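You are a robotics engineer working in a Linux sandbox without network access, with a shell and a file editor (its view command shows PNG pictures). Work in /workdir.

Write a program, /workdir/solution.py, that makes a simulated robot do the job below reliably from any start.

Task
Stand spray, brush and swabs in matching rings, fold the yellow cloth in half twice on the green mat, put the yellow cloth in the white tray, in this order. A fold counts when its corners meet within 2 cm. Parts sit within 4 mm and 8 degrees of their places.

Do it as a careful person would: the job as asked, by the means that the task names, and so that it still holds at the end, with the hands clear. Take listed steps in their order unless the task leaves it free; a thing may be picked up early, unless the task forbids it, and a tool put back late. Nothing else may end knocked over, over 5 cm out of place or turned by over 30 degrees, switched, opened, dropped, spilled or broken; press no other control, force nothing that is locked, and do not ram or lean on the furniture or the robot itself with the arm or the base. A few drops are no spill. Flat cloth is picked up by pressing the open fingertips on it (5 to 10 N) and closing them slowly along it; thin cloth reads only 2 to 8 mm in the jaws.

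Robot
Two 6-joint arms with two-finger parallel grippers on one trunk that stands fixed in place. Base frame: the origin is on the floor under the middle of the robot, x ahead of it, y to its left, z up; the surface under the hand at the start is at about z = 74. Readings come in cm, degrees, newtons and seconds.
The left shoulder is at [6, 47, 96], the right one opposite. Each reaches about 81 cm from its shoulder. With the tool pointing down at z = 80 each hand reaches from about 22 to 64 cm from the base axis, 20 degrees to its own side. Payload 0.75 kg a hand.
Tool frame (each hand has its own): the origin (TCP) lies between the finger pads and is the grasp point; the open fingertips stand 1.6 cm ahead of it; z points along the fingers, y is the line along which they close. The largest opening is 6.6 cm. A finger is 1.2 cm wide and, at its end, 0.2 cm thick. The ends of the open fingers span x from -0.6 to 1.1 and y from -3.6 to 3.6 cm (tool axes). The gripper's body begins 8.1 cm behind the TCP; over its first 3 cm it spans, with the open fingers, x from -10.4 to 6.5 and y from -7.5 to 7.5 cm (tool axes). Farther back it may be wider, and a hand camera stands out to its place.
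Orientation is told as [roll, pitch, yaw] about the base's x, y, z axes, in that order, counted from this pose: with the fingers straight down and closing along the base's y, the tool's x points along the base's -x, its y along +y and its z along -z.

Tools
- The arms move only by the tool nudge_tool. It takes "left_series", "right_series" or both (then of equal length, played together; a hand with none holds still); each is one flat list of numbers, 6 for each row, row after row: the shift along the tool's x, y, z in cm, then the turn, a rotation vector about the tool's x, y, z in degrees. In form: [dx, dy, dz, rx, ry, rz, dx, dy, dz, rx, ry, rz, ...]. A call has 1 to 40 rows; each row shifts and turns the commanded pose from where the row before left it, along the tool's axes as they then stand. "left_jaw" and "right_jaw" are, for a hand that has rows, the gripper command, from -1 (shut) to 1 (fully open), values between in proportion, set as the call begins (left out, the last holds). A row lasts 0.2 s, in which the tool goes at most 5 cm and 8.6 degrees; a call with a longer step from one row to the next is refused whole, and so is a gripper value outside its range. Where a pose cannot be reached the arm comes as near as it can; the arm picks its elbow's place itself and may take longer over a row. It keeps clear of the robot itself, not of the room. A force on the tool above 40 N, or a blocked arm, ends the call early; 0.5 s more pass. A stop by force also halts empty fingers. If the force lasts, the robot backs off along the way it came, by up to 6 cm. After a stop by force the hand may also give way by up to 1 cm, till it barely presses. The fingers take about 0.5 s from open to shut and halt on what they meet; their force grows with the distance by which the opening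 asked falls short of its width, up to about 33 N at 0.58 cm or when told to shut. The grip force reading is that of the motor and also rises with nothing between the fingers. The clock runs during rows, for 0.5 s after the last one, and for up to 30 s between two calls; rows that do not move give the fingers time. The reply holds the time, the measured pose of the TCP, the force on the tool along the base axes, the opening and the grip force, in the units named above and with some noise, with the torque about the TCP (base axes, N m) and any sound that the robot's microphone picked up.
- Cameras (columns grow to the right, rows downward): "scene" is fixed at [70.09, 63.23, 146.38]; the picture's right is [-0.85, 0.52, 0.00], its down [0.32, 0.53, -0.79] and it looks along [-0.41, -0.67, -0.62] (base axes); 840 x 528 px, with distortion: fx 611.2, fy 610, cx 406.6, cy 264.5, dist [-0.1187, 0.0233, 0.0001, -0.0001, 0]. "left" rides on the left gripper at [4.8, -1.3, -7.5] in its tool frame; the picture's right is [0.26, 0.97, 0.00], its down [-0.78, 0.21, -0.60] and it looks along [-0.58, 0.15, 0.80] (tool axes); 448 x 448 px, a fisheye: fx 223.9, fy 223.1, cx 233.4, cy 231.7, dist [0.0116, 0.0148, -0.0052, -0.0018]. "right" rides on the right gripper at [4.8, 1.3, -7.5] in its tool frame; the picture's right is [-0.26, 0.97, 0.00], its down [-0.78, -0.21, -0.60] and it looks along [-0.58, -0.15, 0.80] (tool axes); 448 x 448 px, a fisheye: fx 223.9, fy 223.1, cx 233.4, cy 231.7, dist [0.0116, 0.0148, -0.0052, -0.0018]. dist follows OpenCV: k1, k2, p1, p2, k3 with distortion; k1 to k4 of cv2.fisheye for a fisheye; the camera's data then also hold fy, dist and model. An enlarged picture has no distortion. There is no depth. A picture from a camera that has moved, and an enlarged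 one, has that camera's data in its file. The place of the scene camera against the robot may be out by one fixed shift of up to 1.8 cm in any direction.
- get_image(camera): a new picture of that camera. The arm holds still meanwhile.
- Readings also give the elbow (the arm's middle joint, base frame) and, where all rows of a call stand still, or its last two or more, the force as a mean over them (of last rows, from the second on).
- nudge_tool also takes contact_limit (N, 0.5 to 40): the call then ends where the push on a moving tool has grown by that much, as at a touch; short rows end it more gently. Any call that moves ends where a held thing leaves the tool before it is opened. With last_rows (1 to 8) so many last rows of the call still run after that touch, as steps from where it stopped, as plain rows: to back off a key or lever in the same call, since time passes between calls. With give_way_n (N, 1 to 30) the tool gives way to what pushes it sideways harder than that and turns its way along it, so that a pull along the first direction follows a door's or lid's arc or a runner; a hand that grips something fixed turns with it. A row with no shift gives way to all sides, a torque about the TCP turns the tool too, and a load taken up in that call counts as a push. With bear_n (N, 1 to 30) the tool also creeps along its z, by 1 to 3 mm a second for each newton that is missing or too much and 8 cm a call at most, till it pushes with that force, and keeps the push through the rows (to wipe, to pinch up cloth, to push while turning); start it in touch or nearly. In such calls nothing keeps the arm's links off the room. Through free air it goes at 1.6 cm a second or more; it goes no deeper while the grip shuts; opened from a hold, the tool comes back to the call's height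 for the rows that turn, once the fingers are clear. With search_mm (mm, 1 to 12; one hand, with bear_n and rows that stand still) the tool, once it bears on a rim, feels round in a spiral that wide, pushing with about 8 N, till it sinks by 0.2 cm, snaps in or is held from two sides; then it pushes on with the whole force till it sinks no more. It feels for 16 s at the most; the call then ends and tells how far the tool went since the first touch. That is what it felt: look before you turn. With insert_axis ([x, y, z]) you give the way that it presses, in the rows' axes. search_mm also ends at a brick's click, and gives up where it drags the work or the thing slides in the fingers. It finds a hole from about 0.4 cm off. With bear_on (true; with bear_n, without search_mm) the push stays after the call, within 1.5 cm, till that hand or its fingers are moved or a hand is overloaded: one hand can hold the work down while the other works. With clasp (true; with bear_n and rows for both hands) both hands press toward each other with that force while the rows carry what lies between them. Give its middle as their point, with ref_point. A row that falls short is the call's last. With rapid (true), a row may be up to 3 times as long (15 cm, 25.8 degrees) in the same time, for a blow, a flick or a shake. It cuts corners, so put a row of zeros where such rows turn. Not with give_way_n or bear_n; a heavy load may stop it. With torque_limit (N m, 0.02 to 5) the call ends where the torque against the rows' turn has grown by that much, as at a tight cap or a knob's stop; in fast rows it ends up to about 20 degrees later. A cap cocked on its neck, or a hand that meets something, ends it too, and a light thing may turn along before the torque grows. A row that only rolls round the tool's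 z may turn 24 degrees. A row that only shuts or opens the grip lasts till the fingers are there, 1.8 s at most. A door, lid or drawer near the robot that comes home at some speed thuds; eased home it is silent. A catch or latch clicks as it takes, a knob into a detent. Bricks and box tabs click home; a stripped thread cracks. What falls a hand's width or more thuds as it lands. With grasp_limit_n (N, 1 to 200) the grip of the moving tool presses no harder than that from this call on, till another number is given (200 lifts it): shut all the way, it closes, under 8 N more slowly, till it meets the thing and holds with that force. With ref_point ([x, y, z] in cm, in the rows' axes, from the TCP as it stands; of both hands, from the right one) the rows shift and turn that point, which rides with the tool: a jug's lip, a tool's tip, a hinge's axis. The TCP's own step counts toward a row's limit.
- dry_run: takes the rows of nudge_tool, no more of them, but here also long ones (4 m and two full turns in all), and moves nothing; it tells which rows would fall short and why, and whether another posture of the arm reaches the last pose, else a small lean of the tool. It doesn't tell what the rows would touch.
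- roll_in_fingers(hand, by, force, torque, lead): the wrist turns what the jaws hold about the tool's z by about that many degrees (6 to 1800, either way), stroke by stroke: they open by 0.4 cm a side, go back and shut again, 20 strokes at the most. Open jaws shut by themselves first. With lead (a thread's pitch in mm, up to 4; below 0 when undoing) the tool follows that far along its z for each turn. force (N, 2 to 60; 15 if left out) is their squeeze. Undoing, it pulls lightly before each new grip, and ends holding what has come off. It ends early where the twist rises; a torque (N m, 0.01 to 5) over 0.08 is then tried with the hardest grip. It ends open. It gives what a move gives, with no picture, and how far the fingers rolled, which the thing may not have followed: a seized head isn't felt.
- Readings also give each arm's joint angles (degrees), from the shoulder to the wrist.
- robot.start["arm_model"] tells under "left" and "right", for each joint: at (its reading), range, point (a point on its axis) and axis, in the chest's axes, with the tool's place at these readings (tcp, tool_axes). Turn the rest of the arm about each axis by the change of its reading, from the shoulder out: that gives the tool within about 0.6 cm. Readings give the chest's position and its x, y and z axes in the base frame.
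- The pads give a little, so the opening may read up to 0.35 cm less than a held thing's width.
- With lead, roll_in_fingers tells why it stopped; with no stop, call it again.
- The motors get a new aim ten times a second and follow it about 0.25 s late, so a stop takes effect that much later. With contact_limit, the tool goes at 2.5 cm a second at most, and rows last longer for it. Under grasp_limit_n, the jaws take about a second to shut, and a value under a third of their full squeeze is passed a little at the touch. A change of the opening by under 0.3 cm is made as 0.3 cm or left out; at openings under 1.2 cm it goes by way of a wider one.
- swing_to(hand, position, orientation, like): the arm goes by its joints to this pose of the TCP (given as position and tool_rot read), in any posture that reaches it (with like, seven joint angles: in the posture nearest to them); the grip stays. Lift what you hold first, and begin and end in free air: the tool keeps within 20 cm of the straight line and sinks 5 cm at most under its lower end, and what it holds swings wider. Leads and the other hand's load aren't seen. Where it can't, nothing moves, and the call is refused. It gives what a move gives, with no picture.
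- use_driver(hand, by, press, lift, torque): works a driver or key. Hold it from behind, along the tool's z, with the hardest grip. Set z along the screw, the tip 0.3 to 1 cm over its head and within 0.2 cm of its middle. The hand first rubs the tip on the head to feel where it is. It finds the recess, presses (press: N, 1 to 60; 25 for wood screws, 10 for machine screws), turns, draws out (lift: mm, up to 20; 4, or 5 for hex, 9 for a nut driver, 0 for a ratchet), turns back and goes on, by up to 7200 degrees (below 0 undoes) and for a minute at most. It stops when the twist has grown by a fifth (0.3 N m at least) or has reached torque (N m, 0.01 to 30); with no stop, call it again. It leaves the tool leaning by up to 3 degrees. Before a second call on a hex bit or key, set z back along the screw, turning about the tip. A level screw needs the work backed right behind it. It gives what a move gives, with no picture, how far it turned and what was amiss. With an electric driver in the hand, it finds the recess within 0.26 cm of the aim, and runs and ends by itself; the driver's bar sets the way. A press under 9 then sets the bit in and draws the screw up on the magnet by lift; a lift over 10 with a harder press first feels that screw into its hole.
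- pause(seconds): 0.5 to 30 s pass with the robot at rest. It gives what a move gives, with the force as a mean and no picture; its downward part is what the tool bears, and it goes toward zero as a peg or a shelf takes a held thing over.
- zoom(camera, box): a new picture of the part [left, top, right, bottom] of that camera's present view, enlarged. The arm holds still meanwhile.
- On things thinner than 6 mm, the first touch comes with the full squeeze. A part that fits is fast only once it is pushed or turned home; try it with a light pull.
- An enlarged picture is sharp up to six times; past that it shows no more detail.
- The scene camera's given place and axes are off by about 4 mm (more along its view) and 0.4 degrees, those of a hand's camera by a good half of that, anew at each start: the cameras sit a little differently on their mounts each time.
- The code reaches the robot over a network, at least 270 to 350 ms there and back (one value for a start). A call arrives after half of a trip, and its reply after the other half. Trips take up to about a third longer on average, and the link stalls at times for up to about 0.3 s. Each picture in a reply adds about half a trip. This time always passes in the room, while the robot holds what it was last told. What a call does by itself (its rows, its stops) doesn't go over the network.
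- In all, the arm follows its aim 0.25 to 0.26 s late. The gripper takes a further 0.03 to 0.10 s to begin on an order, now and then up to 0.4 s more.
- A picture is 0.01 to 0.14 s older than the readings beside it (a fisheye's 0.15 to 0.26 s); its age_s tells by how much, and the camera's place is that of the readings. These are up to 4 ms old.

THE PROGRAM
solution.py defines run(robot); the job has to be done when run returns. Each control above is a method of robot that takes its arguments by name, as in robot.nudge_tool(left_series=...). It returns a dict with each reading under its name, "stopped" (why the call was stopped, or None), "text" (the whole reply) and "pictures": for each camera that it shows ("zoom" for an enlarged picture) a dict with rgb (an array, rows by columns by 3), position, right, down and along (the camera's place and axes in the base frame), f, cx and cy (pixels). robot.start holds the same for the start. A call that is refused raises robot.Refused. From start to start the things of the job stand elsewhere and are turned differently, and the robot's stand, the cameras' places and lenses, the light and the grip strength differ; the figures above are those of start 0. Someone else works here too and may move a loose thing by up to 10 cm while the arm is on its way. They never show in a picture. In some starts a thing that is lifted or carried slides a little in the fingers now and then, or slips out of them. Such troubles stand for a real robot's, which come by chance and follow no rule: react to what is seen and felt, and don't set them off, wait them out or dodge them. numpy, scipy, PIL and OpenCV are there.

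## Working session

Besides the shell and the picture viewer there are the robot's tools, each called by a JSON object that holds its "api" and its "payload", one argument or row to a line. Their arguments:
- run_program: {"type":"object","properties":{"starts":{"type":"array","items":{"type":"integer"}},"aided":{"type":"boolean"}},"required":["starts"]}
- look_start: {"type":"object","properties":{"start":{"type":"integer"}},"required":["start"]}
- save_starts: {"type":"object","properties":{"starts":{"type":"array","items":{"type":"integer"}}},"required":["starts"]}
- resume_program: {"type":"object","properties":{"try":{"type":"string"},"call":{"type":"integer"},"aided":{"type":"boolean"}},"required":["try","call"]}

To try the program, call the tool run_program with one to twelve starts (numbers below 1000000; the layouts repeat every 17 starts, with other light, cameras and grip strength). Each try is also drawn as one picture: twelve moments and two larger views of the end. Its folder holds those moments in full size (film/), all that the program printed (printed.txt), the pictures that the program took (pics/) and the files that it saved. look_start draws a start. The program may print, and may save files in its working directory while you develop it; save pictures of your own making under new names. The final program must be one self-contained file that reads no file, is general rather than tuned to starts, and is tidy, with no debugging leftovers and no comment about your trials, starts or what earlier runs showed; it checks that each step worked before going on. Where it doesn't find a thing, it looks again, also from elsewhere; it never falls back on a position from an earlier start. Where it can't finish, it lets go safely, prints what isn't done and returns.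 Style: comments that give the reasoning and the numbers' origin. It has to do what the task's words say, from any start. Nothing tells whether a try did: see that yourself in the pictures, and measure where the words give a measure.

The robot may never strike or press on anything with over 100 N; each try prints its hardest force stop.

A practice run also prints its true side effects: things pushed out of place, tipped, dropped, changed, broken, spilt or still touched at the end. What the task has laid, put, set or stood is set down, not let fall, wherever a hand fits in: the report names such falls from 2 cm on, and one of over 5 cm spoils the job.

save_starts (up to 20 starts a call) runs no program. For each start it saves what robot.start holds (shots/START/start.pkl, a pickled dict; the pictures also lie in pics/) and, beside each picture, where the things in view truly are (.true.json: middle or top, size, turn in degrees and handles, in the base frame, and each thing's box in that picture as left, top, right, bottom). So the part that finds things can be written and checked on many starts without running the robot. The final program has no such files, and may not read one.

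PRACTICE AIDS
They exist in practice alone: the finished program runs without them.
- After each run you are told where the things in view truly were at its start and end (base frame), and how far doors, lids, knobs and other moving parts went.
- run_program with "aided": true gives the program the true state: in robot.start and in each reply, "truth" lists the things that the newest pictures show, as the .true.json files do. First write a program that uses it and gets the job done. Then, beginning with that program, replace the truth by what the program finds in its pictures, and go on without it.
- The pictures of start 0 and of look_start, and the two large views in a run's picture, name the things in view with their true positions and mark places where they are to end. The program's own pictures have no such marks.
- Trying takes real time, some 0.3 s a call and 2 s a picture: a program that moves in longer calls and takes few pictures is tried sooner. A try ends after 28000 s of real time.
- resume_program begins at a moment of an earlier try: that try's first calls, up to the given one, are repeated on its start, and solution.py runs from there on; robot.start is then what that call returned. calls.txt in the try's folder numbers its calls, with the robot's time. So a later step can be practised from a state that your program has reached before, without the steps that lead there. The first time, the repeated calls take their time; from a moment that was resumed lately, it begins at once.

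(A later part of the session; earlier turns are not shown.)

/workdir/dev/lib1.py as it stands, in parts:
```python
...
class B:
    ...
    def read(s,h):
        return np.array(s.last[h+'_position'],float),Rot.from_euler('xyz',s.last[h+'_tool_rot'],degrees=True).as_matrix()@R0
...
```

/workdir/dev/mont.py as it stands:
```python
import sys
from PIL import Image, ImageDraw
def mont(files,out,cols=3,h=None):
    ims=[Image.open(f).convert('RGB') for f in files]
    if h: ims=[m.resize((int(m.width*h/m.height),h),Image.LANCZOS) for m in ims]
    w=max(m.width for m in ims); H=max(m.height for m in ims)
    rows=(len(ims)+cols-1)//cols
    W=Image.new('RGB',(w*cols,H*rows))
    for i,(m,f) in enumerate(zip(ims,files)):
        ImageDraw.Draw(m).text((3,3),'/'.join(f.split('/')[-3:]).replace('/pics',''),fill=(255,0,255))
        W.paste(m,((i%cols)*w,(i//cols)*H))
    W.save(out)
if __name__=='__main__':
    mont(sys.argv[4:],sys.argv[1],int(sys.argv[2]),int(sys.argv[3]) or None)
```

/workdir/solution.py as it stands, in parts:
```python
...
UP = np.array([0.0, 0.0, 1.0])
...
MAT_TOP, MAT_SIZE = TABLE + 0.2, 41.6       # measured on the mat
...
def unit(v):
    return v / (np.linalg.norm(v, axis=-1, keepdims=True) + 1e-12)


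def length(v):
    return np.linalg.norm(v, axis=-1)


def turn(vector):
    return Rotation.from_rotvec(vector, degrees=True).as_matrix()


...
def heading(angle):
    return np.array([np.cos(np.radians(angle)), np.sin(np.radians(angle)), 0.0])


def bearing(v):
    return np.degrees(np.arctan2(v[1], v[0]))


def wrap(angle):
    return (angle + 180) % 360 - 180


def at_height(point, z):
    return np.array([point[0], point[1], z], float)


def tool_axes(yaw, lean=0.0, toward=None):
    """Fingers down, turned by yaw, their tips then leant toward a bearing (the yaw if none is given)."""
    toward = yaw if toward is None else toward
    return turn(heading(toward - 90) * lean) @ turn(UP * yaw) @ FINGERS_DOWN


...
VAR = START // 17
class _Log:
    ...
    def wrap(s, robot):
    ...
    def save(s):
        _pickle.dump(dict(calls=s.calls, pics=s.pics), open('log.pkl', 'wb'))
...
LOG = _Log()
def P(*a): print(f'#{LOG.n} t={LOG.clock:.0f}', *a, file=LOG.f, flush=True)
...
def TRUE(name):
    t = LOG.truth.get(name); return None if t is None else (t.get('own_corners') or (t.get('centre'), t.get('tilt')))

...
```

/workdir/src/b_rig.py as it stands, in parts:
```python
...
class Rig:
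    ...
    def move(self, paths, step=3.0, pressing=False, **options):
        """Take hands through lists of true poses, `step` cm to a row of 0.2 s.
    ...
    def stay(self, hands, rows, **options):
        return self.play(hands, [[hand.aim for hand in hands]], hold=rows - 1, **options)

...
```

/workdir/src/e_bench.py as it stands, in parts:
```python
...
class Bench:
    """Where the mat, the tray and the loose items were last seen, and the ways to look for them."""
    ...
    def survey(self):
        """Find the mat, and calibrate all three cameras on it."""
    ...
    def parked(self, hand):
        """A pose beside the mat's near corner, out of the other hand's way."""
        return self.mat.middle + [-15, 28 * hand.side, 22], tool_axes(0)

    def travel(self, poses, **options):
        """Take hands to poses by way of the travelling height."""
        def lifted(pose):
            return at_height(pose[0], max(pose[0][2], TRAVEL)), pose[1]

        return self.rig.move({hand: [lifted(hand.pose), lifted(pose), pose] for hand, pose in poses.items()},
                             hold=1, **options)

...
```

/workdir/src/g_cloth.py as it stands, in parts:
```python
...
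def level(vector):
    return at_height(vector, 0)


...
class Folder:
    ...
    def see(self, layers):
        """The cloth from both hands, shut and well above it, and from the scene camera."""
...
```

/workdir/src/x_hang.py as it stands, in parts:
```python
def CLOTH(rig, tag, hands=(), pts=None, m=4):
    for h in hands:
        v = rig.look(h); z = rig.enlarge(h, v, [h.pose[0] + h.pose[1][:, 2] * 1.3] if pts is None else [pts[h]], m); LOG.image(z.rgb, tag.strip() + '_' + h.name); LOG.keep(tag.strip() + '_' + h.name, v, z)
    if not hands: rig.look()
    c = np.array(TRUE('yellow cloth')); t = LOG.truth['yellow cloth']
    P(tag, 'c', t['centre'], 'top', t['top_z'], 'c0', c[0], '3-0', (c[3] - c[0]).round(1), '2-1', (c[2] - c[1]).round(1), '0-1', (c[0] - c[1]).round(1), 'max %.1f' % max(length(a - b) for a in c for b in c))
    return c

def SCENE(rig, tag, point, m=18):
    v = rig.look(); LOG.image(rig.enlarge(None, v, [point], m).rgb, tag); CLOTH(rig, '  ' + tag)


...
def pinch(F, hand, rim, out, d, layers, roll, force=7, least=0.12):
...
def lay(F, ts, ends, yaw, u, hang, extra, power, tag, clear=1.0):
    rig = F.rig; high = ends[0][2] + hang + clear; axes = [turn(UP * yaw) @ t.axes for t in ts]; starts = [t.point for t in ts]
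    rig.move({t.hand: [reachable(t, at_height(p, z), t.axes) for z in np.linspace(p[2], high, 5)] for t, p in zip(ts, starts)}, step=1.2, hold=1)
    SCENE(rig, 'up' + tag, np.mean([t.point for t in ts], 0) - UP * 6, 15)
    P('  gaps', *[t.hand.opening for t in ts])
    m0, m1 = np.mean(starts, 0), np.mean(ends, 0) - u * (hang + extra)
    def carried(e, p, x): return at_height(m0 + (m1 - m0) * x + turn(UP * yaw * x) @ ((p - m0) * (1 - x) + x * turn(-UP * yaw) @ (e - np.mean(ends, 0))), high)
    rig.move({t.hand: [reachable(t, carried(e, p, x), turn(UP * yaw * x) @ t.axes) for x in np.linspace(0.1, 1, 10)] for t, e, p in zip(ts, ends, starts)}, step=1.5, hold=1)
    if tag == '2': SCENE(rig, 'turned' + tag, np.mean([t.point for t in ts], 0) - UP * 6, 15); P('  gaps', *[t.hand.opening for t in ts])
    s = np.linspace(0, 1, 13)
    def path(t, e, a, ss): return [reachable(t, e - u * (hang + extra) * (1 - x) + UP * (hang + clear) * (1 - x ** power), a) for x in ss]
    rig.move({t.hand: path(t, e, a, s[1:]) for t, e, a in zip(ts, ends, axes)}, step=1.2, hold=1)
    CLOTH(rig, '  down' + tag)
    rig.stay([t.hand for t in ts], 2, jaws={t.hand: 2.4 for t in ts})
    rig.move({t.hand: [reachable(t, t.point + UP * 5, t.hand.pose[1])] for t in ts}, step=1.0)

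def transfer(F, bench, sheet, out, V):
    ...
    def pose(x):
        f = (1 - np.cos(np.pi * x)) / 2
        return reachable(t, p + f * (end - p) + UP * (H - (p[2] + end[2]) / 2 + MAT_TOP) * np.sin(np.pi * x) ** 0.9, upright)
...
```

```bash
cd /workdir/src; cat e_bench.py c_mat.py; cd ..; ls runs | grep 018; ls runs/018_start0
```

```text
# ---------------------------------------------------------------- what is known of the bench

TRAVEL = TABLE + 16.5   # at this height of the TCP the whole hand clears the standing spray
GOOD_FIT = 0.55         # a right fit has 0.7 and more of its outline on edges, a wrong one under 0.5


class Bench:
    """Where the mat, the tray and the loose items were last seen, and the ways to look for them."""

    def __init__(self, robot):
        self.rig = Rig(robot)
        self.left, self.right = self.rig.hands
        self.mat = self.tray = None
        self.places = {}     # (foot, axis) of each item that isn't in its ring
        self.filled = []     # the items that are

    def locate(self, hand, spread=(0.4, 1.5)):
        """Correct a hand's pose by what its camera sees of the mat; returns the corrected view."""
        view = self.rig.look(hand)
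        about = hand.pose[0]
        shift, rotation, count = register(view, self.mat, about, spread)
        P('locate', hand.name, shift, turn_vector(rotation), count)  # dbg
        if count < 60:
            return view
        hand.correct(shift, rotation)
        return view.moved(shift, rotation, about)

    def survey(self):
        """Find the mat, and calibrate all three cameras on it."""
        scene = self.rig.look()
        self.mat = find_mat(scene)
        if self.mat is None:
            # The arms may hide it: with the hands apart, any of the cameras will do.
            self.rig.move({hand: [(np.array([32, 22 * hand.side, TABLE + 30]), tool_axes(0))] for hand in self.rig.hands})
            scene = self.rig.look()
            self.mat = find_mat(scene) or find_mat(self.rig.look(self.left)) or find_mat(self.rig.look(self.right))
        if self.mat is None:
            raise Trouble("the green mat was not found")
        self.rig.move({hand: [(self.mat.middle + [-10, 13 * hand.side, 18], tool_axes(0))] for hand in self.rig.hands},
                      step=4.5, hold=1)
        for hand in self.rig.hands:
            self.locate(hand, (2.0, 5.0))
        # The arms know the base frame better than the scene camera does, so the mat is placed by them.
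        common = at_height((self.left.shift + self.right.shift) / 2, 0)
        self.mat = Mat(self.mat.middle - common, self.mat.yaw)
        for hand in self.rig.hands:
            hand.correct(-common, np.eye(3))
        self.rig.scene_error = register(scene, self.mat, scene.eye, (2.0, 0.5))[:2]
        P('mat', self.mat.middle, self.mat.yaw, self.left.shift, self.right.shift)  # dbg

    def parked(self, hand):
        """A pose beside the mat's near corner, out of the other hand's way."""
        return self.mat.middle + [-15, 28 * hand.side, 22], tool_axes(0)

    def travel(self, poses, **options):
        """Take hands to poses by way of the travelling height."""
        def lifted(pose):
            return at_height(pose[0], max(pose[0][2], TRAVEL)), pose[1]

        return self.rig.move({hand: [lifted(hand.pose), lifted(pose), pose] for hand, pose in poses.items()},
                             hold=1, **options)

    def overview(self, spot):
        """Views of a spot from the right hand, above and in front of it, and from the scene camera."""
        hand = self.right
        yaw = bearing(spot - hand.shoulder)
        self.travel({hand: (at_height(spot, TABLE + 19) - heading(yaw) * 9, tool_axes(yaw, 25))},
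                    jaws={hand: FULL_OPENING}, step=4.0)
        return [self.locate(hand), self.rig.look()]

    def overviews(self, spot):
        """One overview after another: first of a spot, then of the places round it."""
        for offset in ((0, 0), (4, 13), (4, -13), (-14, 8), (-14, -14), (0, 0)):
            yield self.overview(spot + np.r_[offset, 0])

    def work_area(self):
        """The table as far as the right hand reaches."""
        grid = table_grid(self.right.shoulder, 80, 0.4)
        return grid[(length(grid - at_height(self.right.shoulder, TABLE)) < 80) & (grid[:, 0] > 20)]

    def see_tray(self, views):
        """Follow the tray in the first view, or else look for it anew in all. Tells whether it was seen."""
        for anew in (False, True):
            guess = find_tray(views, self.work_area(), self.filled) if anew else self.tray
            if guess is not None:
                tray, fit = guess.fitted(views[:1])
                P('tray', anew, tray.foot, round(tray.yaw, 1), round(fit, 2), TRUE('white tray'))  # dbg
                if fit > GOOD_FIT:
                    self.tray = tray
                    return True
        return False

    def beyond_tray(self):
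        """The spot from which the rings and the things behind them show in one picture."""
        self.tray = self.tray or find_tray([self.rig.look()], self.work_area(), self.filled)
        if self.tray is None:
            return self.mat.middle + [8, -MAT_SIZE * 0.8, 0]   # the right arm's own part of the table
        return self.tray.foot + heading(self.tray.yaw) * 8

    def see_items(self, views):
        """Note which items stand in their rings and where the others are; those not seen are forgotten."""
        grid = self.work_area()
        grid = grid[~self.tray.holds(grid, 0.5) & (length(grid - self.tray.foot) < 40)]
        self.places = {}
        for item in ITEMS:
            if item in self.filled:
                continue
            foot, mark = find_standing(views, item, grid)
            if mark > 0.3:
                foot, _, fit = fit_item(views[:1], item, foot, UP, (1, 1, 0.3), 0.1, 0.8)
                P('found', item.name, foot, round(mark, 2), round(fit, 2), TRUE(NAMES[item.name]))  # dbg
                if fit > GOOD_FIT:
                    self.places[item] = foot, UP

    def obstacles(self, but=None):
        return np.concatenate([self.tray.surface()] + [item.surface(*place) for item, place in self.places.items()
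                                                       if item is not but])


# ---------------------------------------------------------------- the mat as a landmark

def border(view, matches, weights):
    """The border of one colour's area to a fraction of a pixel: pixels, outward normals, colours within and beyond.

    The weights on red, green and blue make a measure that is high on that colour and low on its neighbours.
    """
    area = matches(cv2.GaussianBlur(view.rgb, (0, 0), 1.0)).astype(np.uint8)
    area = cv2.morphologyEx(area, cv2.MORPH_OPEN, np.ones((3, 3), np.uint8))
    contours = [c[:, 0] for c in cv2.findContours(area, cv2.RETR_LIST, cv2.CHAIN_APPROX_NONE)[0] if len(c) > 30]
    pixels = np.concatenate(contours + [np.zeros((1, 2))])[::2]
    soft = cv2.GaussianBlur(area.astype(np.float32), (0, 0), 2)
    normals = -unit(view.sample(np.dstack([cv2.Sobel(soft, -1, 1, 0), cv2.Sobel(soft, -1, 0, 1)]), pixels))
    steps = np.linspace(-2.5, 3.5, 13)
    profile = view.sample(view.smooth, pixels[:, None] + steps[:, None] * normals[:, None])
    # The edge lies where the measure has fallen half way: the area under its normalised profile.
    chroma = profile @ weights
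    high, low = chroma[:, :2].mean(1), chroma[:, -2:].mean(1)
    share = np.clip((chroma - low[:, None]) / np.maximum(high - low, 1)[:, None], 0, 1)
    offset = steps[0] + (share[:, 1:] + share[:, :-1]).sum(1) * (steps[1] - steps[0]) / 2
    keep = (high - low > 0.55 * high) & ((pixels > 5) & (pixels < view.size - 6)).all(1)
    return ((pixels + offset[:, None] * normals)[keep], normals[keep],
            profile[keep, :2].mean(1), profile[keep, -2:].mean(1))


def mat_border(view):
    """Where the green meets the grey table. A darker neighbour is a finger or an arm in front of the mat."""
    pixels, normals, within, beyond = border(view, is_green, np.array([-1.0, 1.0, 0.0]))
    keep = (beyond.max(1) > 0.7 * within.max(1)) & (hsv(beyond)[1] < 0.25)
    return pixels[keep], normals[keep]


def on_level(view, pixels, normals, z):
    """Border pixels and their normals, laid on a level."""
    points = view.on_level(pixels, z)
    return points, unit(np.cross(UP, view.on_level(pixels + normals[:, ::-1] * [-1, 1], z) - points))


class Mat:
    def __init__(self, middle, yaw):
        self.middle, self.yaw = at_height(middle, MAT_TOP), yaw

    def outline(self):
        steps = np.arange(-MAT_SIZE / 2, MAT_SIZE / 2, 0.1)[:, None]
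        normals = [heading(self.yaw + 90 * k) for k in range(4)]
        points = [self.middle + n * MAT_SIZE / 2 + steps * np.cross(UP, n) for n in normals]
        return np.concatenate(points), np.repeat(normals, len(steps), 0)

    def holds(self, points, margin=0.0):
        local = (points - self.middle) @ turn(UP * self.yaw)
        return np.abs(local[..., :2]).max(-1) < MAT_SIZE / 2 + margin


def find_mat(view):
    """The square of the mat's size on which most of the green border lies, or None."""
    points, normals = on_level(view, *mat_border(view), MAT_TOP)
    near = length(points[:, :2]) < 110   # no farther than the arms could work
    points, normals = points[near], normals[near]
    best, most = None, 60
    for yaw in np.arange(-45, 45, 0.5):
        middle, support = np.zeros(3), []
        for axis in (heading(yaw), heading(yaw + 90)):
            facing = normals @ axis
            votes = (points @ axis - np.sign(facing) * MAT_SIZE / 2)[np.abs(facing) > 0.95]
            if len(votes) < 15:
                break
            # Opposite edges may disagree by 1 cm, as the camera's given height is off by up to 2 cm.
            apart = np.abs(votes[:, None] - votes)
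            agree = votes[apart[np.argmax((apart < 1.5).sum(1))] < 1.5]
            middle += axis * agree.mean()
            support.append(np.exp(-(apart / 0.3) ** 2).sum() ** 0.5)
        if len(support) == 2 and sum(support) > most:
            best, most = Mat(middle, yaw), sum(support)
    return best


def register(view, mat, about, spread):
    """The shift and turn (about a point) that lay the mat's border in a view on its known outline.

    spread: how far the camera may be off, in cm and degrees. Also returns the number of points that fit.
    """
    pixels, normals = mat_border(view)
    rays, outward = view.rays(pixels), view.rays(pixels + normals)
    rays, outward = rays[rays[:, 2] < -0.15], outward[rays[:, 2] < -0.15]
    if len(rays) < 30:
        return np.zeros(3), np.eye(3), 0
    points, lines = mat.outline()
    tree, prior, error = cKDTree(points), np.diag(np.repeat(spread, 3) ** -2.0), np.zeros(6)
    # Each round trusts only points within so many pixels of their line: wide first, then narrow.
    for scale in (25, 15, 10, 6, 4, 2.5, 1.5, 1, 1, 1):
        rotation = turn(error[3:])
        arm = rotation @ (view.eye - about)
        eye, ray, beside = about + arm + error[:3], rays @ rotation.T, outward @ rotation.T
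        slant = np.maximum(-ray[:, 2], 0.03)
        apart, nearest = tree.query(eye + ray * ((eye[2] - MAT_TOP) / slant)[:, None])
        sight, normal = points[nearest] - eye, lines[nearest]
        # The miss is the ray's angle to the plane through the eye and the outline's tangent.
        plane = unit(np.cross(np.cross(UP, normal), sight))
        plane *= np.sign((plane * normal).sum(1))[:, None]
        distance = length(sight)[:, None]
        miss = (plane * ray).sum(1) * view.f[0]
        slopes = view.f[0] * np.c_[plane / distance, np.radians(np.cross(ray, plane) + np.cross(arm, plane) / distance)]
        same_side = (unit(beside - ray) * plane).sum(1) > 0.7
        close = apart < 3 * scale * distance[:, 0] / view.f[0] / slant + 0.1
        weights = same_side * close / (1 + (miss / scale) ** 2) ** 2
        weighted = slopes.T * weights / (2 * scale) ** 2
        error -= np.linalg.solve(weighted @ slopes + prior, weighted @ miss + prior @ error)
    return error[:3], turn(error[3:]), int((weights > 0.25).sum())


018_start0
018_start100
018_start105
018_start128
018_start141
018_start153
018_start177
018_start191
018_start24
018_start38
018_start64
018_start70
calls.txt
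dbg_008_map.png
dbg_020_map.png
dbg_060_open1_left.png
dbg_062_open1_right.png
dbg_084_FOLD1_left.png
dbg_086_FOLD1_right.png
dbg_090_map.png
dbg_130_open2_left.png
dbg_132_open2_right.png
dbg_163_map.png
dbg_165_FOLD2_right.png
film
film.png
keep_060_open1_left.pkl
keep_062_open1_right.pkl
keep_084_FOLD1_left.pkl
keep_086_FOLD1_right.pkl
keep_130_open2_left.pkl
keep_132_open2_right.pkl
keep_165_FOLD2_right.pkl
log.pkl
out.txt
pics
printed.txt
solution.py
```

```bash
cd /workdir; for s in 0 24 38 64 70 100; do echo == $s; grep -E 'PINCHED|FOLD|end2|open2|TROUBLE| at ' runs/018_start$s/out.txt | sed -E 's/\[\[.*\]\] top/top/; s/ +/ /g' | cut -c1-170; done; python3 dev/mont.py /tmp/m.png 3 300 $(for s in 0 24 38 64 70 100; do ls runs/018_start$s/dbg_*FOLD2_right.png; done)
```

```text
== 0
#31 t=41 PINCHED right 0 20 0.15 inset err [0.49 0.39 0. ] drift [ 0.43 -0.29 -0.08]
#44 t=60 PINCHED left 0 0 0.17 inset err [-0.35 -0.03 0. ] drift [ 0.11 0.14 -0.06]
#55 t=76 at [ 0.16 0.09 -0.1 ] [-0.02 -0.05 0.14]
#86 t=115 FOLD1 top 75.7 dL [-0.1 -0.6 0.8] dR [-1.7 0. 0.3] dB [-1.8 32.2 0. ] max 32.3
#102 t=144 PINCHED right 0 36 0.23 inset err [0.18 0.06 0. ] drift [-0.43 0.33 -1.13]
#115 t=162 PINCHED left 0 0 0.19 inset err [-0.16 0.3 0. ] drift [ 0.21 0.23 -0. ]
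#125 t=177 at [-0.34 -0.36 0.3 ] [ 0.31 -0.11 -0. ]
#126 t=177 end2 top 77.9 dL [-0.6 -0.2 1.5] dR [-1.8 0.1 0.3] dB [0.9 1.3 2.1] max 4.0
#132 t=181 open2 top 77.7 dL [ -2.6 -11.1 -0.8] dR [-1.8 0.1 0.3] dB [2.2 9.5 0.8] max 11.4
#157 t=219 text: None ['right hand out of reach, approached as far as the arm can: row 15 (row 15: joint 6 at its end (1 is at the shoulder); short by 0.5 cm and 4.0 degr
#165 t=224 FOLD2 top 77.7 dL [ -2.6 -11.1 -0.8] dR [-1.8 0.1 0.3] dB [2.2 9.5 0.8] max 11.4
#197 t=275 PINCHED right 0 4 0.0 inset err [ 7.55 -12.54 0. ] drift [-0.01 0.01 -2.94]
#211 t=293 PINCHED right 1 34 0.0 inset err [ 3.49 -5.8 0. ] drift [ 0.02 -0.05 -1.81]
#225 t=312 PINCHED right 2 46 0.0 inset err [-0.08 0.24 0. ] drift [-0.31 0.71 -0.92]
#227 t=315 TROUBLE Traceback (most recent call last):
== 24
#31 t=46 PINCHED right 0 22 0.19 inset err [0.4 0.28 0. ] drift [ 0.41 -0.37 -0.05]
#44 t=65 PINCHED left 0 4 0.15 inset err [ 0.13 -0.23 0. ] drift [ 0.28 0.2 -0.02]
#54 t=80 at [ 0.03 -0.01 -0.23] [-0.02 0.13 0.16]
#85 t=120 FOLD1 top 75.7 dL [ 0.2 -0.7 1.1] dR [-1.3 -0.2 0. ] dB [-0.8 32.2 0. ] max 32.4
#96 t=144 text: None ['right hand out of reach, approached as far as the arm can: row 2 (row 2: joint 2 at its end (1 is at the shoulder); short by 0.0 cm and 0.0 degrees
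#102 t=151 PINCHED right 0 42 0.24 inset err [0.12 0.17 0. ] drift [-0.58 0.36 0.01]
#116 t=171 PINCHED left 0 0 0.24 inset err [0.1 0.13 0. ] drift [ 0.27 0.17 -0. ]
#126 t=186 at [-0.24 -0.28 0.11] [0.25 0.02 0.18]
#127 t=186 end2 top 77.3 dL [-0.4 -0.6 1.7] dR [-1.6 0.1 0.2] dB [1.3 1.8 1.2] max 3.8
#133 t=190 open2 top 76.8 dL [ 0.1 -0.3 -1.8] dR [-1.7 0.2 0.2] dB [ 0.6 -0.4 1.9] max 2.9
#162 t=244 FOLD2 top 76.2 dL [ 1.2 1.4 -1.2] dR [-2. 0.1 0.2] dB [ 0.2 -2.5 1.2] max 3.6
#182 t=276 PINCHED right 0 0 0.31 inset err [0.02 0.2 0. ] drift [-0.47 0.32 -0. ]
== 38
#31 t=44 PINCHED right 0 18 0.19 inset err [ 0.22 -0.03 0. ] drift [ 0.32 -0.21 -0.04]
#44 t=63 PINCHED left 0 2 0.06 inset err [-0.06 0.21 0. ] drift [ 0.45 0.45 -0.01]
#57 t=81 PINCHED left 1 6 0.09 inset err [-0.19 0.03 0. ] drift [ 0.32 0.25 -0.03]
#70 t=101 PINCHED left 2 8 0.15 inset err [ 0.21 -0.1 0. ] drift [ 0.04 0.09 -0.11]
#80 t=116 at [0.06 0.02 0.21] [ 0.22 -0.06 0.19]
#111 t=154 FOLD1 top 76.8 dL [-1.6 -1.6 1.8] dR [4.4 0.9 0.4] dB [-1.2 32.3 0. ] max 32.3
#127 t=183 PINCHED right 0 30 0.0 inset err [0.12 0.02 0. ] drift [-0.33 -0.03 -2.2 ]
#140 t=201 PINCHED right 1 30 0.15 inset err [-0.28 -0.3 0. ] drift [-0.51 0.16 -0.17]
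#154 t=220 PINCHED right 2 34 0.19 inset err [-0.02 0.05 0. ] drift [-0.25 0.16 -0.41]
#167 t=237 PINCHED left 0 0 0.19 inset err [ 0.16 -0.05 0. ] drift [0.28 0.35 0.02]
#177 t=252 at [-0.12 0.1 0.18] [ 0.13 -0.09 0.09]
#178 t=252 end2 top 78.0 dL [-9.4 -9.6 2.3] dR [4.7 1.2 0.4] dB [10.3 11.3 1.2] max 15.3
#184 t=256 open2 top 78.0 dL [-11.1 -11.7 -1. ] dR [4.7 1.3 0.5] dB [ 9.7 11.2 1. ] max 16.2
#185 t=260 text: None ['left hand out of reach, approached as far as the arm can: row 2 (row 2: joint 2 at its end (1 is at the shoulder); short by 1.2 cm and 0.0 degrees
#195 t=274 text: None ['right hand out of reach, approached as far as the arm can: row 7 (row 7: joint 6 at its end (1 is at the shoulder); short by 1.3 cm and 6.0 degree
#196 t=276 text: None ['right hand out of reach, approached as far as the arm can: row 7 (row 7: joint 6 at its end (1 is at the shoulder); short by 0.2 cm and 7.0 degree
#198 t=278 text: None ['right hand out of reach, approached as far as the arm can: row 1 (row 1: joint 6 at its end (1 is at the shoulder); short by 0.3 cm and 6.0 degree
#199 t=280 text: None ['right hand out of reach, approached as far as the arm can: row 5 (row 5: joint 6 at its end (1 is at the shoulder); short by 0.0 cm and 0.0 degree
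#206 t=292 text: None ['left hand out of reach, approached as far as the arm can: row 1 (row 1: joint 2 at its end (1 is at the shoulder); short by 0.8 cm and 0.0 degrees
#211 t=292 FOLD2 top 78.0 dL [-11.1 -11.7 -1. ] dR [4.7 1.3 0.5] dB [ 9.7 11.2 1. ] max 16.2
#212 t=296 text: None ['left hand out of reach, approached as far as the arm can: row 1 (row 1: joint 2 at its end (1 is at the shoulder); short by 0.4 cm and 1.0 degrees
#243 t=326 PINCHED right 0 0 0.0 inset err [0.34 5.4 0. ] drift [-0.01 -0.28 1.4 ]
#257 t=344 PINCHED right 1 2 0.0 inset err [ 0.31 -0.25 0. ] drift [0.09 0.06 0.18]
#272 t=364 PINCHED right 2 0 0.09 inset err [ 0.31 -0.1 0. ] drift [ 0.02 -0.55 0.52]
#275 t=369 TROUBLE Traceback (most recent call last):
== 64
#31 t=45 PINCHED right 0 20 0.19 inset err [0.31 0.3 0. ] drift [ 0.45 -0.41 -0.07]
#44 t=65 PINCHED left 0 2 0.13 inset err [-0.17 0.08 0. ] drift [ 0.28 0.45 -0.08]
#54 t=80 at [0.16 0.11 0.06] [0.03 0.03 0.07]
#85 t=121 FOLD1 top 75.7 dL [ 1.2 -0.7 0.4] dR [0.4 0.2 0.5] dB [-1.1 32.2 0. ] max 32.2
#102 t=153 PINCHED right 0 38 0.65 inset err [-0.09 0.05 0. ] drift [-0.5 0.39 -0.74]
#117 t=175 PINCHED left 0 0 0.27 inset err [ 0.38 -0.07 0. ] drift [ 0.08 0. -0.03]
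#127 t=191 at [-0.07 -0.22 0.48] [-0.05 0.04 -0.1 ]
#128 t=191 end2 top 77.9 dL [ 0. -0.1 0. ] dR [0.8 0. 0.2] dB [2.3 2. 1.8] max 3.5
#134 t=195 open2 top 77.8 dL [0.6 0.4 0.2] dR [0.8 0. 0.3] dB [ 1.6 -1.4 0. ] max 2.4
#161 t=237 text: stopped in row 9 (right hand): the force on the tool passed its limit at 40 N (the readings are from after the stop) (hand on the other arm); the command
#162 t=239 text: None ['stops so far: 1, the hardest at 40 N']
#163 t=240 text: None ['left hand out of reach, approached as far as the arm can: row 3 (row 3: the arm is stretched; short by 0.5 cm and 1.0 degrees)', 'stops so far: 1,
#168 t=240 FOLD2 top 77.8 dL [0.6 0.4 0.2] dR [0.8 0. 0.3] dB [ 1.6 -1.4 0. ] max 2.4
#169 t=248 text: None ['stops so far: 1, the hardest at 40 N']
#171 t=253 text: None ['stops so far: 1, the hardest at 40 N']
#174 t=256 text: None ['stops so far: 1, the hardest at 40 N']
#177 t=261 text: None ['stops so far: 1, the hardest at 40 N']
#180 t=265 text: None ['stops so far: 1, the hardest at 40 N']
#183 t=269 text: None ['stops so far: 1, the hardest at 40 N']
#186 t=273 text: None ['stops so far: 1, the hardest at 40 N']
#189 t=278 text: None ['stops so far: 1, the hardest at 40 N']
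#191 t=280 text: None ['stops so far: 1, the hardest at 40 N']
#193 t=283 text: None ['stops so far: 1, the hardest at 40 N']
#194 t=286 text: None ['stops so far: 1, the hardest at 40 N']
#196 t=288 text: None ['stops so far: 1, the hardest at 40 N']
#197 t=289 text: None ['stops so far: 1, the hardest at 40 N']
#198 t=290 text: None ['stops so far: 1, the hardest at 40 N']
#199 t=292 text: None ['stops so far: 1, the hardest at 40 N']
#200 t=293 text: None ['stops so far: 1, the hardest at 40 N']
#200 t=293 PINCHED right 0 0 0.0 inset err [0.07 0.34 0. ] drift [-0.04 0.15 -1.65]
#201 t=295 text: None ['stops so far: 1, the hardest at 40 N']
#202 t=296 text: None ['stops so far: 1, the hardest at 40 N']
#203 t=298 text: None ['stops so far: 1, the hardest at 40 N']
#204 t=299 text: None ['stops so far: 1, the hardest at 40 N']
#205 t=302 text: None ['stops so far: 1, the hardest at 40 N']
#207 t=305 text: None ['stops so far: 1, the hardest at 40 N']
#209 t=308 text: None ['stops so far: 1, the hardest at 40 N']
#210 t=310 text: None ['stops so far: 1, the hardest at 40 N']
#212 t=312 text: None ['stops so far: 1, the hardest at 40 N']
#213 t=313 text: None ['stops so far: 1, the hardest at 40 N']
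#214 t=314 text: None ['stops so far: 1, the hardest at 40 N']
#215 t=316 text: None ['stops so far: 1, the hardest at 40 N']
#216 t=317 text: None ['stops so far: 1, the hardest at 40 N']
#216 t=317 PINCHED right 1 0 0.0 inset err [-0.1 0.06 0. ] drift [ 0.01 0.08 -1.71]
#217 t=319 text: None ['stops so far: 1, the hardest at 40 N']
#218 t=321 text: None ['stops so far: 1, the hardest at 40 N']
#219 t=322 text: None ['stops so far: 1, the hardest at 40 N']
#220 t=324 text: None ['stops so far: 1, the hardest at 40 N']
#221 t=326 text: None ['stops so far: 1, the hardest at 40 N']
#223 t=329 text: None ['stops so far: 1, the hardest at 40 N']
#225 t=332 text: None ['stops so far: 1, the hardest at 40 N']
#226 t=334 text: None ['stops so far: 1, the hardest at 40 N']
#228 t=336 text: None ['stops so far: 1, the hardest at 40 N']
#229 t=337 text: None ['stops so far: 1, the hardest at 40 N']
#230 t=338 text: None ['stops so far: 1, the hardest at 40 N']
#231 t=340 text: None ['stops so far: 1, the hardest at 40 N']
#232 t=341 text: None ['stops so far: 1, the hardest at 40 N']
#232 t=341 PINCHED right 2 0 0.0 inset err [ 0.08 -0.03 0. ] drift [-0.02 0.09 -1.69]
#233 t=343 text: None ['stops so far: 1, the hardest at 40 N']
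#234 t=345 text: None ['stops so far: 1, the hardest at 40 N']
#235 t=346 text: None ['stops so far: 1, the hardest at 40 N']
#236 t=348 text: None ['stops so far: 1, the hardest at 40 N']
#236 t=348 TROUBLE Traceback (most recent call last):
== 70
#31 t=46 PINCHED right 0 14 0.0 inset err [0.19 0.02 0. ] drift [ 0.23 -0.2 -0.11]
#44 t=66 PINCHED right 1 14 0.16 inset err [ 0.25 -0.02 0. ] drift [ 0.3 -0.26 -0.04]
#56 t=85 PINCHED left 0 14 0.14 inset err [ 0.43 -0.16 0. ] drift [ 0.44 0.57 -0.06]
#67 t=102 at [ 0.08 -0.1 -0.01] [-0.23 -0.14 0.11]
#98 t=143 FOLD1 top 75.7 dL [-1.4 -1.6 0.6] dR [-1.3 -0.7 0. ] dB [-0.6 32.2 0.1] max 32.9
#114 t=173 PINCHED right 0 30 0.24 inset err [0.04 0.01 0. ] drift [-0.22 0.12 -1.42]
#128 t=192 PINCHED left 0 0 0.3 inset err [0.3 0.07 0. ] drift [0.18 0.12 0.01]
#138 t=208 at [ 0.1 -0.13 0.12] [ 0.08 -0.09 -0.07]
#139 t=208 end2 top 77.9 dL [-12.4 -9.3 -1.6] dR [-1.8 0.1 0. ] dB [13.3 11.2 3.3] max 19.0
#145 t=212 open2 top 77.8 dL [-12.8 -12.4 -1.5] dR [-1.8 0.1 0. ] dB [12.8 11.7 3.1] max 18.9
#172 t=266 FOLD2 top 78.0 dL [-10.5 -11.3 -0.2] dR [-1.9 0. 0. ] dB [9.5 8.9 1.6] max 15.4
#189 t=298 PINCHED right 0 0 0.16 inset err [ 0.02 -0.08 0. ] drift [ 0.02 0.07 -0.05]
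#203 t=319 PINCHED right 1 0 0.16 inset err [-0.11 0.48 0. ] drift [-0.08 0.02 -0.09]
#217 t=340 PINCHED right 2 0 0.16 inset err [ 0.15 -0.06 0. ] drift [ 0.02 0.14 -0.12]
#219 t=342 TROUBLE Traceback (most recent call last):
== 100
#31 t=41 PINCHED right 0 12 0.04 inset err [-0.53 -0.29 0. ] drift [ 0.26 -0.16 -0.03]
#44 t=60 PINCHED right 1 12 0.0 inset err [-0.19 0. 0. ] drift [ 0.36 -0.28 -0.02]
#57 t=78 PINCHED right 2 14 0.15 inset err [0.22 0.3 0. ] drift [ 0.27 -0.19 -0.09]
#69 t=95 PINCHED left 0 12 0.0 inset err [-0.14 0.23 0. ] drift [ 0.28 0.25 -0.05]
#82 t=114 PINCHED left 1 12 0.18 inset err [-0.25 0. 0. ] drift [ 0.38 0.35 -0.04]
#92 t=129 at [ 0. -0.1 -0.01] [ 0.11 -0.26 0.06]
#123 t=168 FOLD1 top 76.7 dL [-2.7 -0.3 0.8] dR [4.2 2.7 0.5] dB [-0.1 32.3 0. ] max 32.3
#140 t=198 PINCHED right 0 30 0.22 inset err [0.05 0.26 0. ] drift [-0.89 0.63 -1.29]
#155 t=218 PINCHED left 0 0 0.26 inset err [0.46 0.28 0. ] drift [0.27 0.23 0.01]
#165 t=232 at [-0. 1.72 2.7 ] [-0.4 1.23 3.37]
#166 t=232 end2 top 81.6 dL [-5.6 -2.4 4.6] dR [4.1 2.7 0.2] dB [8.2 6.1 0.3] max 10.2
#172 t=236 open2 top 77.7 dL [ -7.6 -12.3 0.7] dR [4.1 2.7 0.2] dB [8.2 6. 0.3] max 14.5
#201 t=290 FOLD2 top 77.8 dL [ -6.5 -12.3 0.7] dR [3.6 2.1 0.3] dB [7.1 6. 0.3] max 13.9
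#218 t=321 PINCHED right 0 0 0.26 inset err [-0.04 0.04 0. ] drift [ 0.08 0.11 -0.16]
```

View /tmp/m.png

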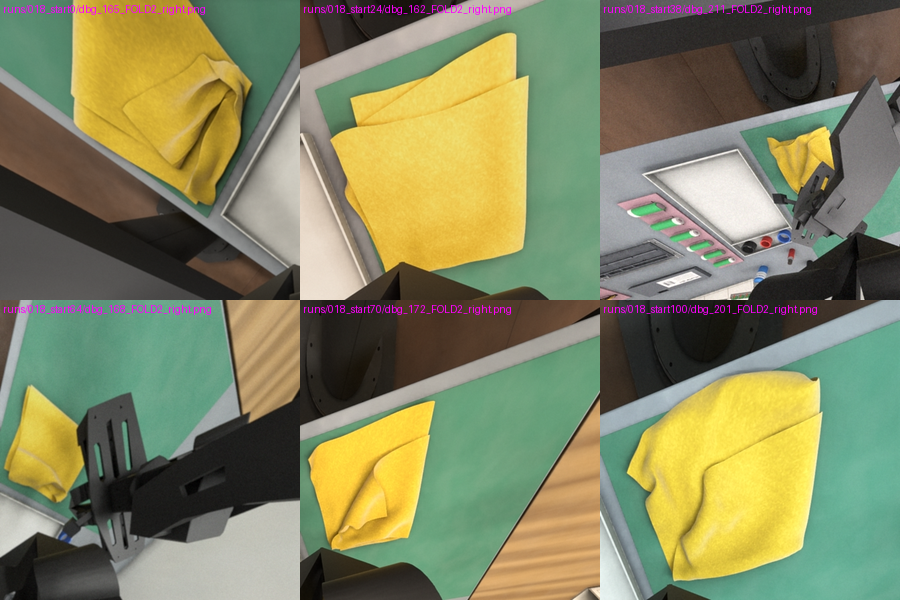

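```bash
cd /workdir; sed -n '/^def run/,$p' src/old/x_hang_021.py; for s in 0 24 38 64 70 100 105 128 141 153 177 191; do echo == $s; grep -E ' V |PINCHED|FOLD2|down2|TROUBLE' runs/021_start$s/out.txt | sed -E 's/\[\[.*\]\] top/top/; s/ +/ /g' | cut -c1-150; done; ls runs/021_start0 | grep dbg
```

```text
def run(robot):
    robot = LOG.wrap(robot)
    try:
        V = dict(lip=(0.4, 0.75)[VAR % 2], u=(1, -1)[VAR // 2 % 2], spine=(1.2, 1.8, 0.9)[VAR // 4 % 3], d=3.2, extra=(1.0, 4.0)[VAR // 3 % 2]); P('V', V)
        bench = Bench(robot); bench.survey(); rig = bench.rig; mat = bench.mat
        F = Folder(bench); sheet = F.see(1); hands = rig.hands; L, R = hands
        away, left = heading(mat.yaw), heading(mat.yaw + 90); cs = sheet.corners
        mids = [(cs[0] + cs[3]) / 2 - sheet.left * 1.6, (cs[1] + cs[2]) / 2 + sheet.left * 1.6]
        ts = [nip(F, h, m, sheet.away, 4.8, 7, 'slow') for h, m in zip(hands, mids)]
        half = length(mids[0] - mids[1]) / 2; yaw = wrap(mat.yaw - bearing(ts[0].point - ts[1].point) + 90)
        centre = mat.middle + left * np.clip(5 - mat.middle[1], -4, 4)
        ends = [centre - away * 3.0 + left * half * h.side + UP * 0.6 for h in hands]
        lay(F, ts, ends, yaw, away, 16.1 - 2.4, 5, 1.4, '1', 2.0)
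        sheet = F.see(2); cs = sheet.corners; CLOTH(rig, 'FOLD1', [R], {R: sheet.middle}, 12)
        def rim(a, b, out):
            m = (a + b) / 2; o = sheet.outline; near = o[np.abs((o - m) @ sheet.left) < 1.0]
            return m + out * ((near - m) @ out).max()
        N, S = rim(cs[0], cs[1], -sheet.away), rim(cs[2], cs[3], sheet.away)
        bench.travel({L: (mat.middle + [-2, 24, 18], tool_axes(0))}, step=4.0)
        tN = nip(F, R, N + sheet.away * V['lip'], sheet.left, 4.8, 7, 'slow', lean=22, edge=(-sheet.away, V['lip']))
        tS = nip(F, L, S - sheet.away * V['spine'], sheet.left, 4.8, 7, 'slow', layers=2, edge=(sheet.away, V['spine']))
        ts = [tS, tN]; apart = level(tS.point - tN.point); half = length(apart) / 2; u = away * V['u']
        end = at_height(mat.middle, MAT_TOP + 0.9); end[1] = 0; end[0] = 46 if V['u'] > 0 else 31
        lay(F, ts, [end + left * half, end - left * half], wrap(mat.yaw + 90 - bearing(apart)), u, 16.1 - 2.4, 5, 1.4, '2', 2.0)
        sheet = F.see(4); CLOTH(rig, 'FOLD2', [R], {R: sheet.middle}, 11)
        bench.travel({L: bench.parked(L)}, step=4.0)
        transfer(F, bench, sheet, u, V)
    except Exception as e:
        import traceback; P('TROUBLE', traceback.format_exc()[-700:])
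    finally:
        LOG.save()
== 0
#0 t=0 V {'lip': 0.4, 'u': 1, 'spine': 1.2, 'd': 3.2, 'extra': 1.0}
#71 t=131 down2 c [39.9, 1.2, 75.0] top 77.3 c0 [30.8 -5.8 74.4] 3-0 [ 0.7 -1.1 0. ] 2-1 [ 0.6 -3.1 0. ] 0-1 [-3.3 -1.6 0.1] max 4.2
#79 t=140 FOLD2 c [40.0, 1.2, 74.9] top 76.9 c0 [30.8 -5.8 74.4] 3-0 [ 0.7 -1.1 -0.1] 2-1 [ 0.6 -3. 0. ] 0-1 [-3.3 -1.5 0.1] max 4.2
#93 t=167 PINCHED right 0 14 0.32 [0.14 0.36 0. ] [ 0.14 -0.2 0. ]
== 24
#0 t=0 V {'lip': 0.75, 'u': 1, 'spine': 1.2, 'd': 3.2, 'extra': 1.0}
#72 t=142 down2 c [39.4, 0.8, 74.9] top 78.1 c0 [30. -5.6 74.7] 3-0 [ 0.3 0.5 -0.2] 2-1 [-1.9 0.9 0. ] 0-1 [-2.5 1. 0.4] max 2.7
#80 t=151 FOLD2 c [39.3, 1.0, 74.8] top 77.6 c0 [30. -5.6 74.7] 3-0 [ 0.3 0.5 -0.2] 2-1 [-2. 0.9 0. ] 0-1 [-2.5 1. 0.4] max 2.7
#97 t=183 PINCHED right 0 12 0.42 [0.11 0.4 0. ] [ 1.06 -0.57 0. ]
== 38
#0 t=0 V {'lip': 0.4, 'u': -1, 'spine': 1.2, 'd': 3.2, 'extra': 1.0}
#72 t=140 down2 c [36.9, 1.2, 75.1] top 77.2 c0 [42.6 -5.5 74.3] 3-0 [ 0.9 -0.4 0. ] 2-1 [-0.5 -3.9 -0.1] 0-1 [-3.6 -1.8 -0.1] max 4.0
#80 t=149 FOLD2 c [36.9, 1.3, 75.1] top 77.4 c0 [42.6 -5.5 74.3] 3-0 [ 0.9 -0.4 0. ] 2-1 [-0.6 -3.9 -0.1] 0-1 [-3.6 -1.8 -0.1] max 4.0
#97 t=180 PINCHED right 0 0 0.25 [0.1 0.03 0. ] [0.02 0.07 0. ]
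== 64
#0 t=0 V {'lip': 0.75, 'u': -1, 'spine': 1.2, 'd': 3.2, 'extra': 4.0}
#72 t=144 down2 c [36.6, 1.2, 74.9] top 77.2 c0 [43.9 -7.9 74.3] 3-0 [1.5 2.3 0. ] 2-1 [ 0. 0.3 -0.1] 0-1 [-1.7 -3.8 -0.4] max 4.4
#80 t=154 FOLD2 c [36.5, 1.1, 74.9] top 77.5 c0 [43.9 -8. 74.3] 3-0 [1.5 2.3 0. ] 2-1 [ 0. 0.3 -0.2] 0-1 [-1.7 -3.8 -0.3] max 4.4
#94 t=182 PINCHED right 0 0 0.32 [ 0.15 -0.16 0. ] [-0.19 0.2 0. ]
== 70
#0 t=0 V {'lip': 0.4, 'u': 1, 'spine': 1.8, 'd': 3.2, 'extra': 4.0}
#72 t=141 down2 c [40.2, 1.2, 75.0] top 77.3 c0 [30.3 -5.7 74.4] 3-0 [ 1.8 -0.1 -0.1] 2-1 [-0.2 -1.2 0. ] 0-1 [-4.5 -0.6 0.1] max 4.5
#80 t=151 FOLD2 c [40.2, 1.3, 74.9] top 77.6 c0 [30.2 -5.8 74.5] 3-0 [ 1.8 -0.1 -0.2] 2-1 [-0.2 -1.2 0. ] 0-1 [-4.6 -0.7 0.2] max 4.7
#94 t=179 PINCHED right 0 18 0.68 [0.76 0.49 0. ] [ 0.59 -0.35 0. ]
== 100
#0 t=0 V {'lip': 0.75, 'u': 1, 'spine': 1.8, 'd': 3.2, 'extra': 4.0}
#72 t=134 down2 c [38.5, 4.1, 75.4] top 78.4 c0 [31.2 -8.1 74.5] 3-0 [ 3. 14.8 -0.2] 2-1 [ 5.7 12.3 0. ] 0-1 [-1.9 -1.1 0.2] max 15.4
#80 t=143 FOLD2 c [38.4, 4.2, 75.3] top 78.3 c0 [31.2 -8.2 74.4] 3-0 [ 3. 14.9 -0.1] 2-1 [ 5.7 12.3 0. ] 0-1 [-1.9 -1.2 0.1] max 15.5
#94 t=170 PINCHED right 0 20 0.26 [0.49 0.22 0. ] [ 0.24 -0.13 0. ]
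== 105
#0 t=0 V {'lip': 0.4, 'u': -1, 'spine': 1.8, 'd': 3.2, 'extra': 1.0}
#71 t=138 down2 c [37.2, 1.5, 75.1] top 77.0 c0 [44.5 -7.1 74.3] 3-0 [0.4 0.8 0.1] 2-1 [-0.2 -0.5 0. ] 0-1 [-1.7 -3.4 -0.2] max 3.8
#79 t=148 FOLD2 c [37.0, 1.5, 75.1] top 77.6 c0 [44.5 -7.1 74.3] 3-0 [0.4 0.8 0.1] 2-1 [ 0. -0.3 -0.2] 0-1 [-1.5 -3.1 -0.4] max 3.5
#93 t=177 PINCHED right 0 0 0.26 [0.01 0.13 0. ] [-0.27 0.19 0. ]
== 128
#0 t=0 V {'lip': 0.75, 'u': -1, 'spine': 1.8, 'd': 3.2, 'extra': 1.0}
#73 t=136 down2 c [36.8, 1.3, 75.1] top 76.9 c0 [45.1 -3.9 74.3] 3-0 [-0.6 -2.4 0. ] 2-1 [-0.7 -3.5 -0.5] 0-1 [ 0.5 0.7 -0.5] max 4.4
#81 t=144 FOLD2 c [36.8, 1.2, 75.1] top 77.2 c0 [45.1 -3.9 74.3] 3-0 [-0.6 -2.4 0. ] 2-1 [-0.3 -3.2 -0.4] 0-1 [ 0.9 1.1 -0.4] max 4.5
#95 t=171 PINCHED right 0 0 0.31 [ 0.22 -0.07 0. ] [-0.43 0.3 0. ]
== 141
#0 t=0 V {'lip': 0.4, 'u': 1, 'spine': 0.9, 'd': 3.2, 'extra': 1.0}
#73 t=138 down2 c [39.8, 1.4, 75.1] top 78.5 c0 [30.6 -4.3 75.9] 3-0 [ 2.9 -4.4 -0.4] 2-1 [ 0. -3.1 -0.7] 0-1 [-3. -0.8 0.9] max 5.3
#81 t=146 FOLD2 c [39.9, 1.4, 75.0] top 78.3 c0 [30.6 -4.3 76.2] 3-0 [ 2.9 -4.4 -0.6] 2-1 [ 0.1 -3.1 -0.7] 0-1 [-2.9 -0.8 1.2] max 5.3
#95 t=172 PINCHED right 0 16 0.32 [0.47 0.21 0. ] [ 0.61 -0.51 0. ]
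== 153
#0 t=0 V {'lip': 0.75, 'u': 1, 'spine': 0.9, 'd': 3.2, 'extra': 4.0}
#71 t=147 down2 c [39.0, 3.6, 75.3] top 78.6 c0 [ 33.4 -11. 74.3] 3-0 [ 2.6 20.6 0. ] 2-1 [ 2.3 11.5 -0.1] 0-1 [ 0.7 -5.2 -0.1] max 20.8
#79 t=157 FOLD2 c [39.0, 3.6, 75.2] top 78.4 c0 [ 33.4 -11. 74.3] 3-0 [ 2.6 20.6 0. ] 2-1 [ 2.3 11.5 0. ] 0-1 [ 0.7 -5.2 0. ] max 20.8
#93 t=184 PINCHED right 0 34 0.23 [0.21 0.16 0. ] [ 0.34 -0.12 0. ]
== 177
#0 t=0 V {'lip': 0.4, 'u': -1, 'spine': 0.9, 'd': 3.2, 'extra': 4.0}
#72 t=129 down2 c [37.6, 1.6, 74.8] top 76.9 c0 [44.6 -6.2 74.3] 3-0 [-0.4 -1.5 0. ] 2-1 [-0.7 -3.5 -0.1] 0-1 [-1.4 -2.8 -0.3] max 4.7
#80 t=138 FOLD2 c [37.6, 1.6, 74.7] top 76.5 c0 [44.6 -6.2 74.3] 3-0 [-0.4 -1.5 0. ] 2-1 [-0.7 -3.4 0. ] 0-1 [-1.4 -2.7 -0.3] max 4.6
#94 t=165 PINCHED right 0 0 0.29 [ 0.21 -0.09 0. ] [-0.1 0.23 0. ]
== 191
#0 t=0 V {'lip': 0.75, 'u': -1, 'spine': 0.9, 'd': 3.2, 'extra': 4.0}
#71 t=130 down2 c [37.3, 0.3, 74.9] top 77.2 c0 [45.3 -7. 74.3] 3-0 [-0.1 -0.2 0.1] 2-1 [ 1.5 0.2 -0.2] 0-1 [ 0.7 -0.3 -0.5] max 1.5
#79 t=140 FOLD2 c [37.2, 0.3, 74.9] top 76.8 c0 [45.3 -7. 74.3] 3-0 [-0.1 -0.2 0.1] 2-1 [ 1.5 0.3 -0.2] 0-1 [ 0.7 -0.2 -0.5] max 1.5
#93 t=166 PINCHED right 0 0 0.29 [ 0.2 -0.13 0. ] [0.08 0.01 0. ]
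dbg_008_map.png
dbg_025_up1.png
dbg_035_map.png
dbg_037_FOLD1_right.png
dbg_044_pressed.png
dbg_050_nipped.png
dbg_056_pressed.png
dbg_061_nipped.png
dbg_064_up2.png
dbg_068_turned2.png
dbg_077_map.png
dbg_079_FOLD2_right.png
dbg_097_pinch.png
dbg_100_upT.png
dbg_104_overT.png
dbg_112_TRAY_right.png
```

```bash
cd /workdir/src; cp x_hang.py old/x_hang_025.py; python3 - <<'E'
s=open('x_hang.py').read()
a=s.index('def run(robot):')
s=s[:a]+'''def hang_fold(F, rims, outs, d, layers, roll, end, u, extra, V, tag):
    rig = F.rig; ts = {}
    for hand in rims:
        t = ts[hand] = pinch(F, hand, rims[hand], outs[hand], d, layers, roll)
        if len(ts) == 1 and layers > 1: rig.move({hand: [t.pose(t.point, turn(np.cross(UP, t.out) * 12) @ t.axes)]}, hold=1)
    ts = [ts[h] for h in rig.hands]; a, b = [t.grip for t in ts]; side = np.cross(UP, u); apart = level(a - b)
    half = length(apart) / 2 + V['spread']; yaw = wrap(bearing(side) - bearing(apart))
    ends = [at_height(end + side * half * h.side, MAT_TOP + 0.8 + 0.4 * layers) for h in rig.hands]
    if layers > 1:
        for t in ts: t.axes = turn(np.cross(UP, t.out) * 8) @ t.axes
    lay(F, ts, ends, yaw, u, 16.1 - 1.6, extra, 1.4, tag, 1.5)

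def run(robot):
    robot = LOG.wrap(robot)
    try:
        V = dict(turn=VAR % 2, extra=(2, 6)[VAR // 2 % 2], d1=(2.4, 3.0, 2.0)[VAR // 4 % 3], d2=(3.0, 2.5, 3.5)[VAR // 4 % 3], spread=0.0, dT=3.0, rT=10, carry='drag'); P('V', V)
        bench = Bench(robot); bench.survey(); rig = bench.rig; mat = bench.mat
        F = Folder(bench); sheet = F.see(1); hands = rig.hands; L, R = hands
        away, left = heading(mat.yaw), heading(mat.yaw + 90); cs = np.array(TRUE('yellow cloth')); cs[:, 2] = MAT_TOP
        centre = mat.middle + left * np.clip(3 - mat.middle[1], -3.5, 3.5)
        hang_fold(F, {L: (cs[0] + cs[3]) / 2, R: (cs[1] + cs[2]) / 2}, {L: sheet.left, R: -sheet.left}, V['d1'], 1, 8, centre - away * 2.0, away, V['extra'], V, '1')
        sheet = F.see(2); c = CLOTH(rig, 'FOLD1', [R], {R: sheet.middle}, 12); c[:, 2] = MAT_TOP
        l = unit(c[0] + c[3] - c[1] - c[2]); aw = np.cross(l, UP); m = c.mean(0); o = sheet.outline; o = o[np.abs((o - m) @ l) < 1]
        bench.travel({L: (mat.middle + [-2, 24, 18], tool_axes(-60))}, step=4.0)
        u, end = (away, np.array([45, -1.0, 0])) if V['turn'] else (-left, np.array([37.5, 0, 0]))
        hang_fold(F, {R: m + aw * ((o - m) @ aw).min(), L: m + aw * ((o - m) @ aw).max()}, {R: -aw, L: aw}, V['d2'], 2, 10, end, u, V['extra'], V, '2')
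        sheet = F.see(4); c = CLOTH(rig, 'FOLD2', [R], {R: sheet.middle}, 11)
        bench.travel({L: bench.parked(L)}, step=4.0)
        transfer(F, bench, sheet, u, V)
    except Exception as e:
        import traceback; P('TROUBLE', traceback.format_exc()[-700:])
    finally:
        LOG.save()
'''
s=s.replace("""    CLOTH(rig, '  down' + tag)
    rig.stay([t.hand for t in ts], 2, jaws={t.hand: 2.4 for t in ts})
""","""    SCENE(rig, 'down' + tag, np.mean(ends, 0) - u * 6, 15)
    rig.move({t.hand: [(t.hand.pose[0] + turn(UP * yaw) @ t.out * 0.8 + UP * 0.3, t.hand.pose[1])] for t in ts}, step=0.5, hold=1, jaws={t.hand: 2.6 for t in ts})
""")
open('x_hang.py','w').write(s)
E
./mk.sh b_rig.py c_mat.py d_solids.py e_bench.py f_items.py g_cloth.py x_hang.py; python3 -c "import ast;ast.parse(open('/workdir/solution.py').read())"
```

```text
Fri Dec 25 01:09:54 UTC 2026
```

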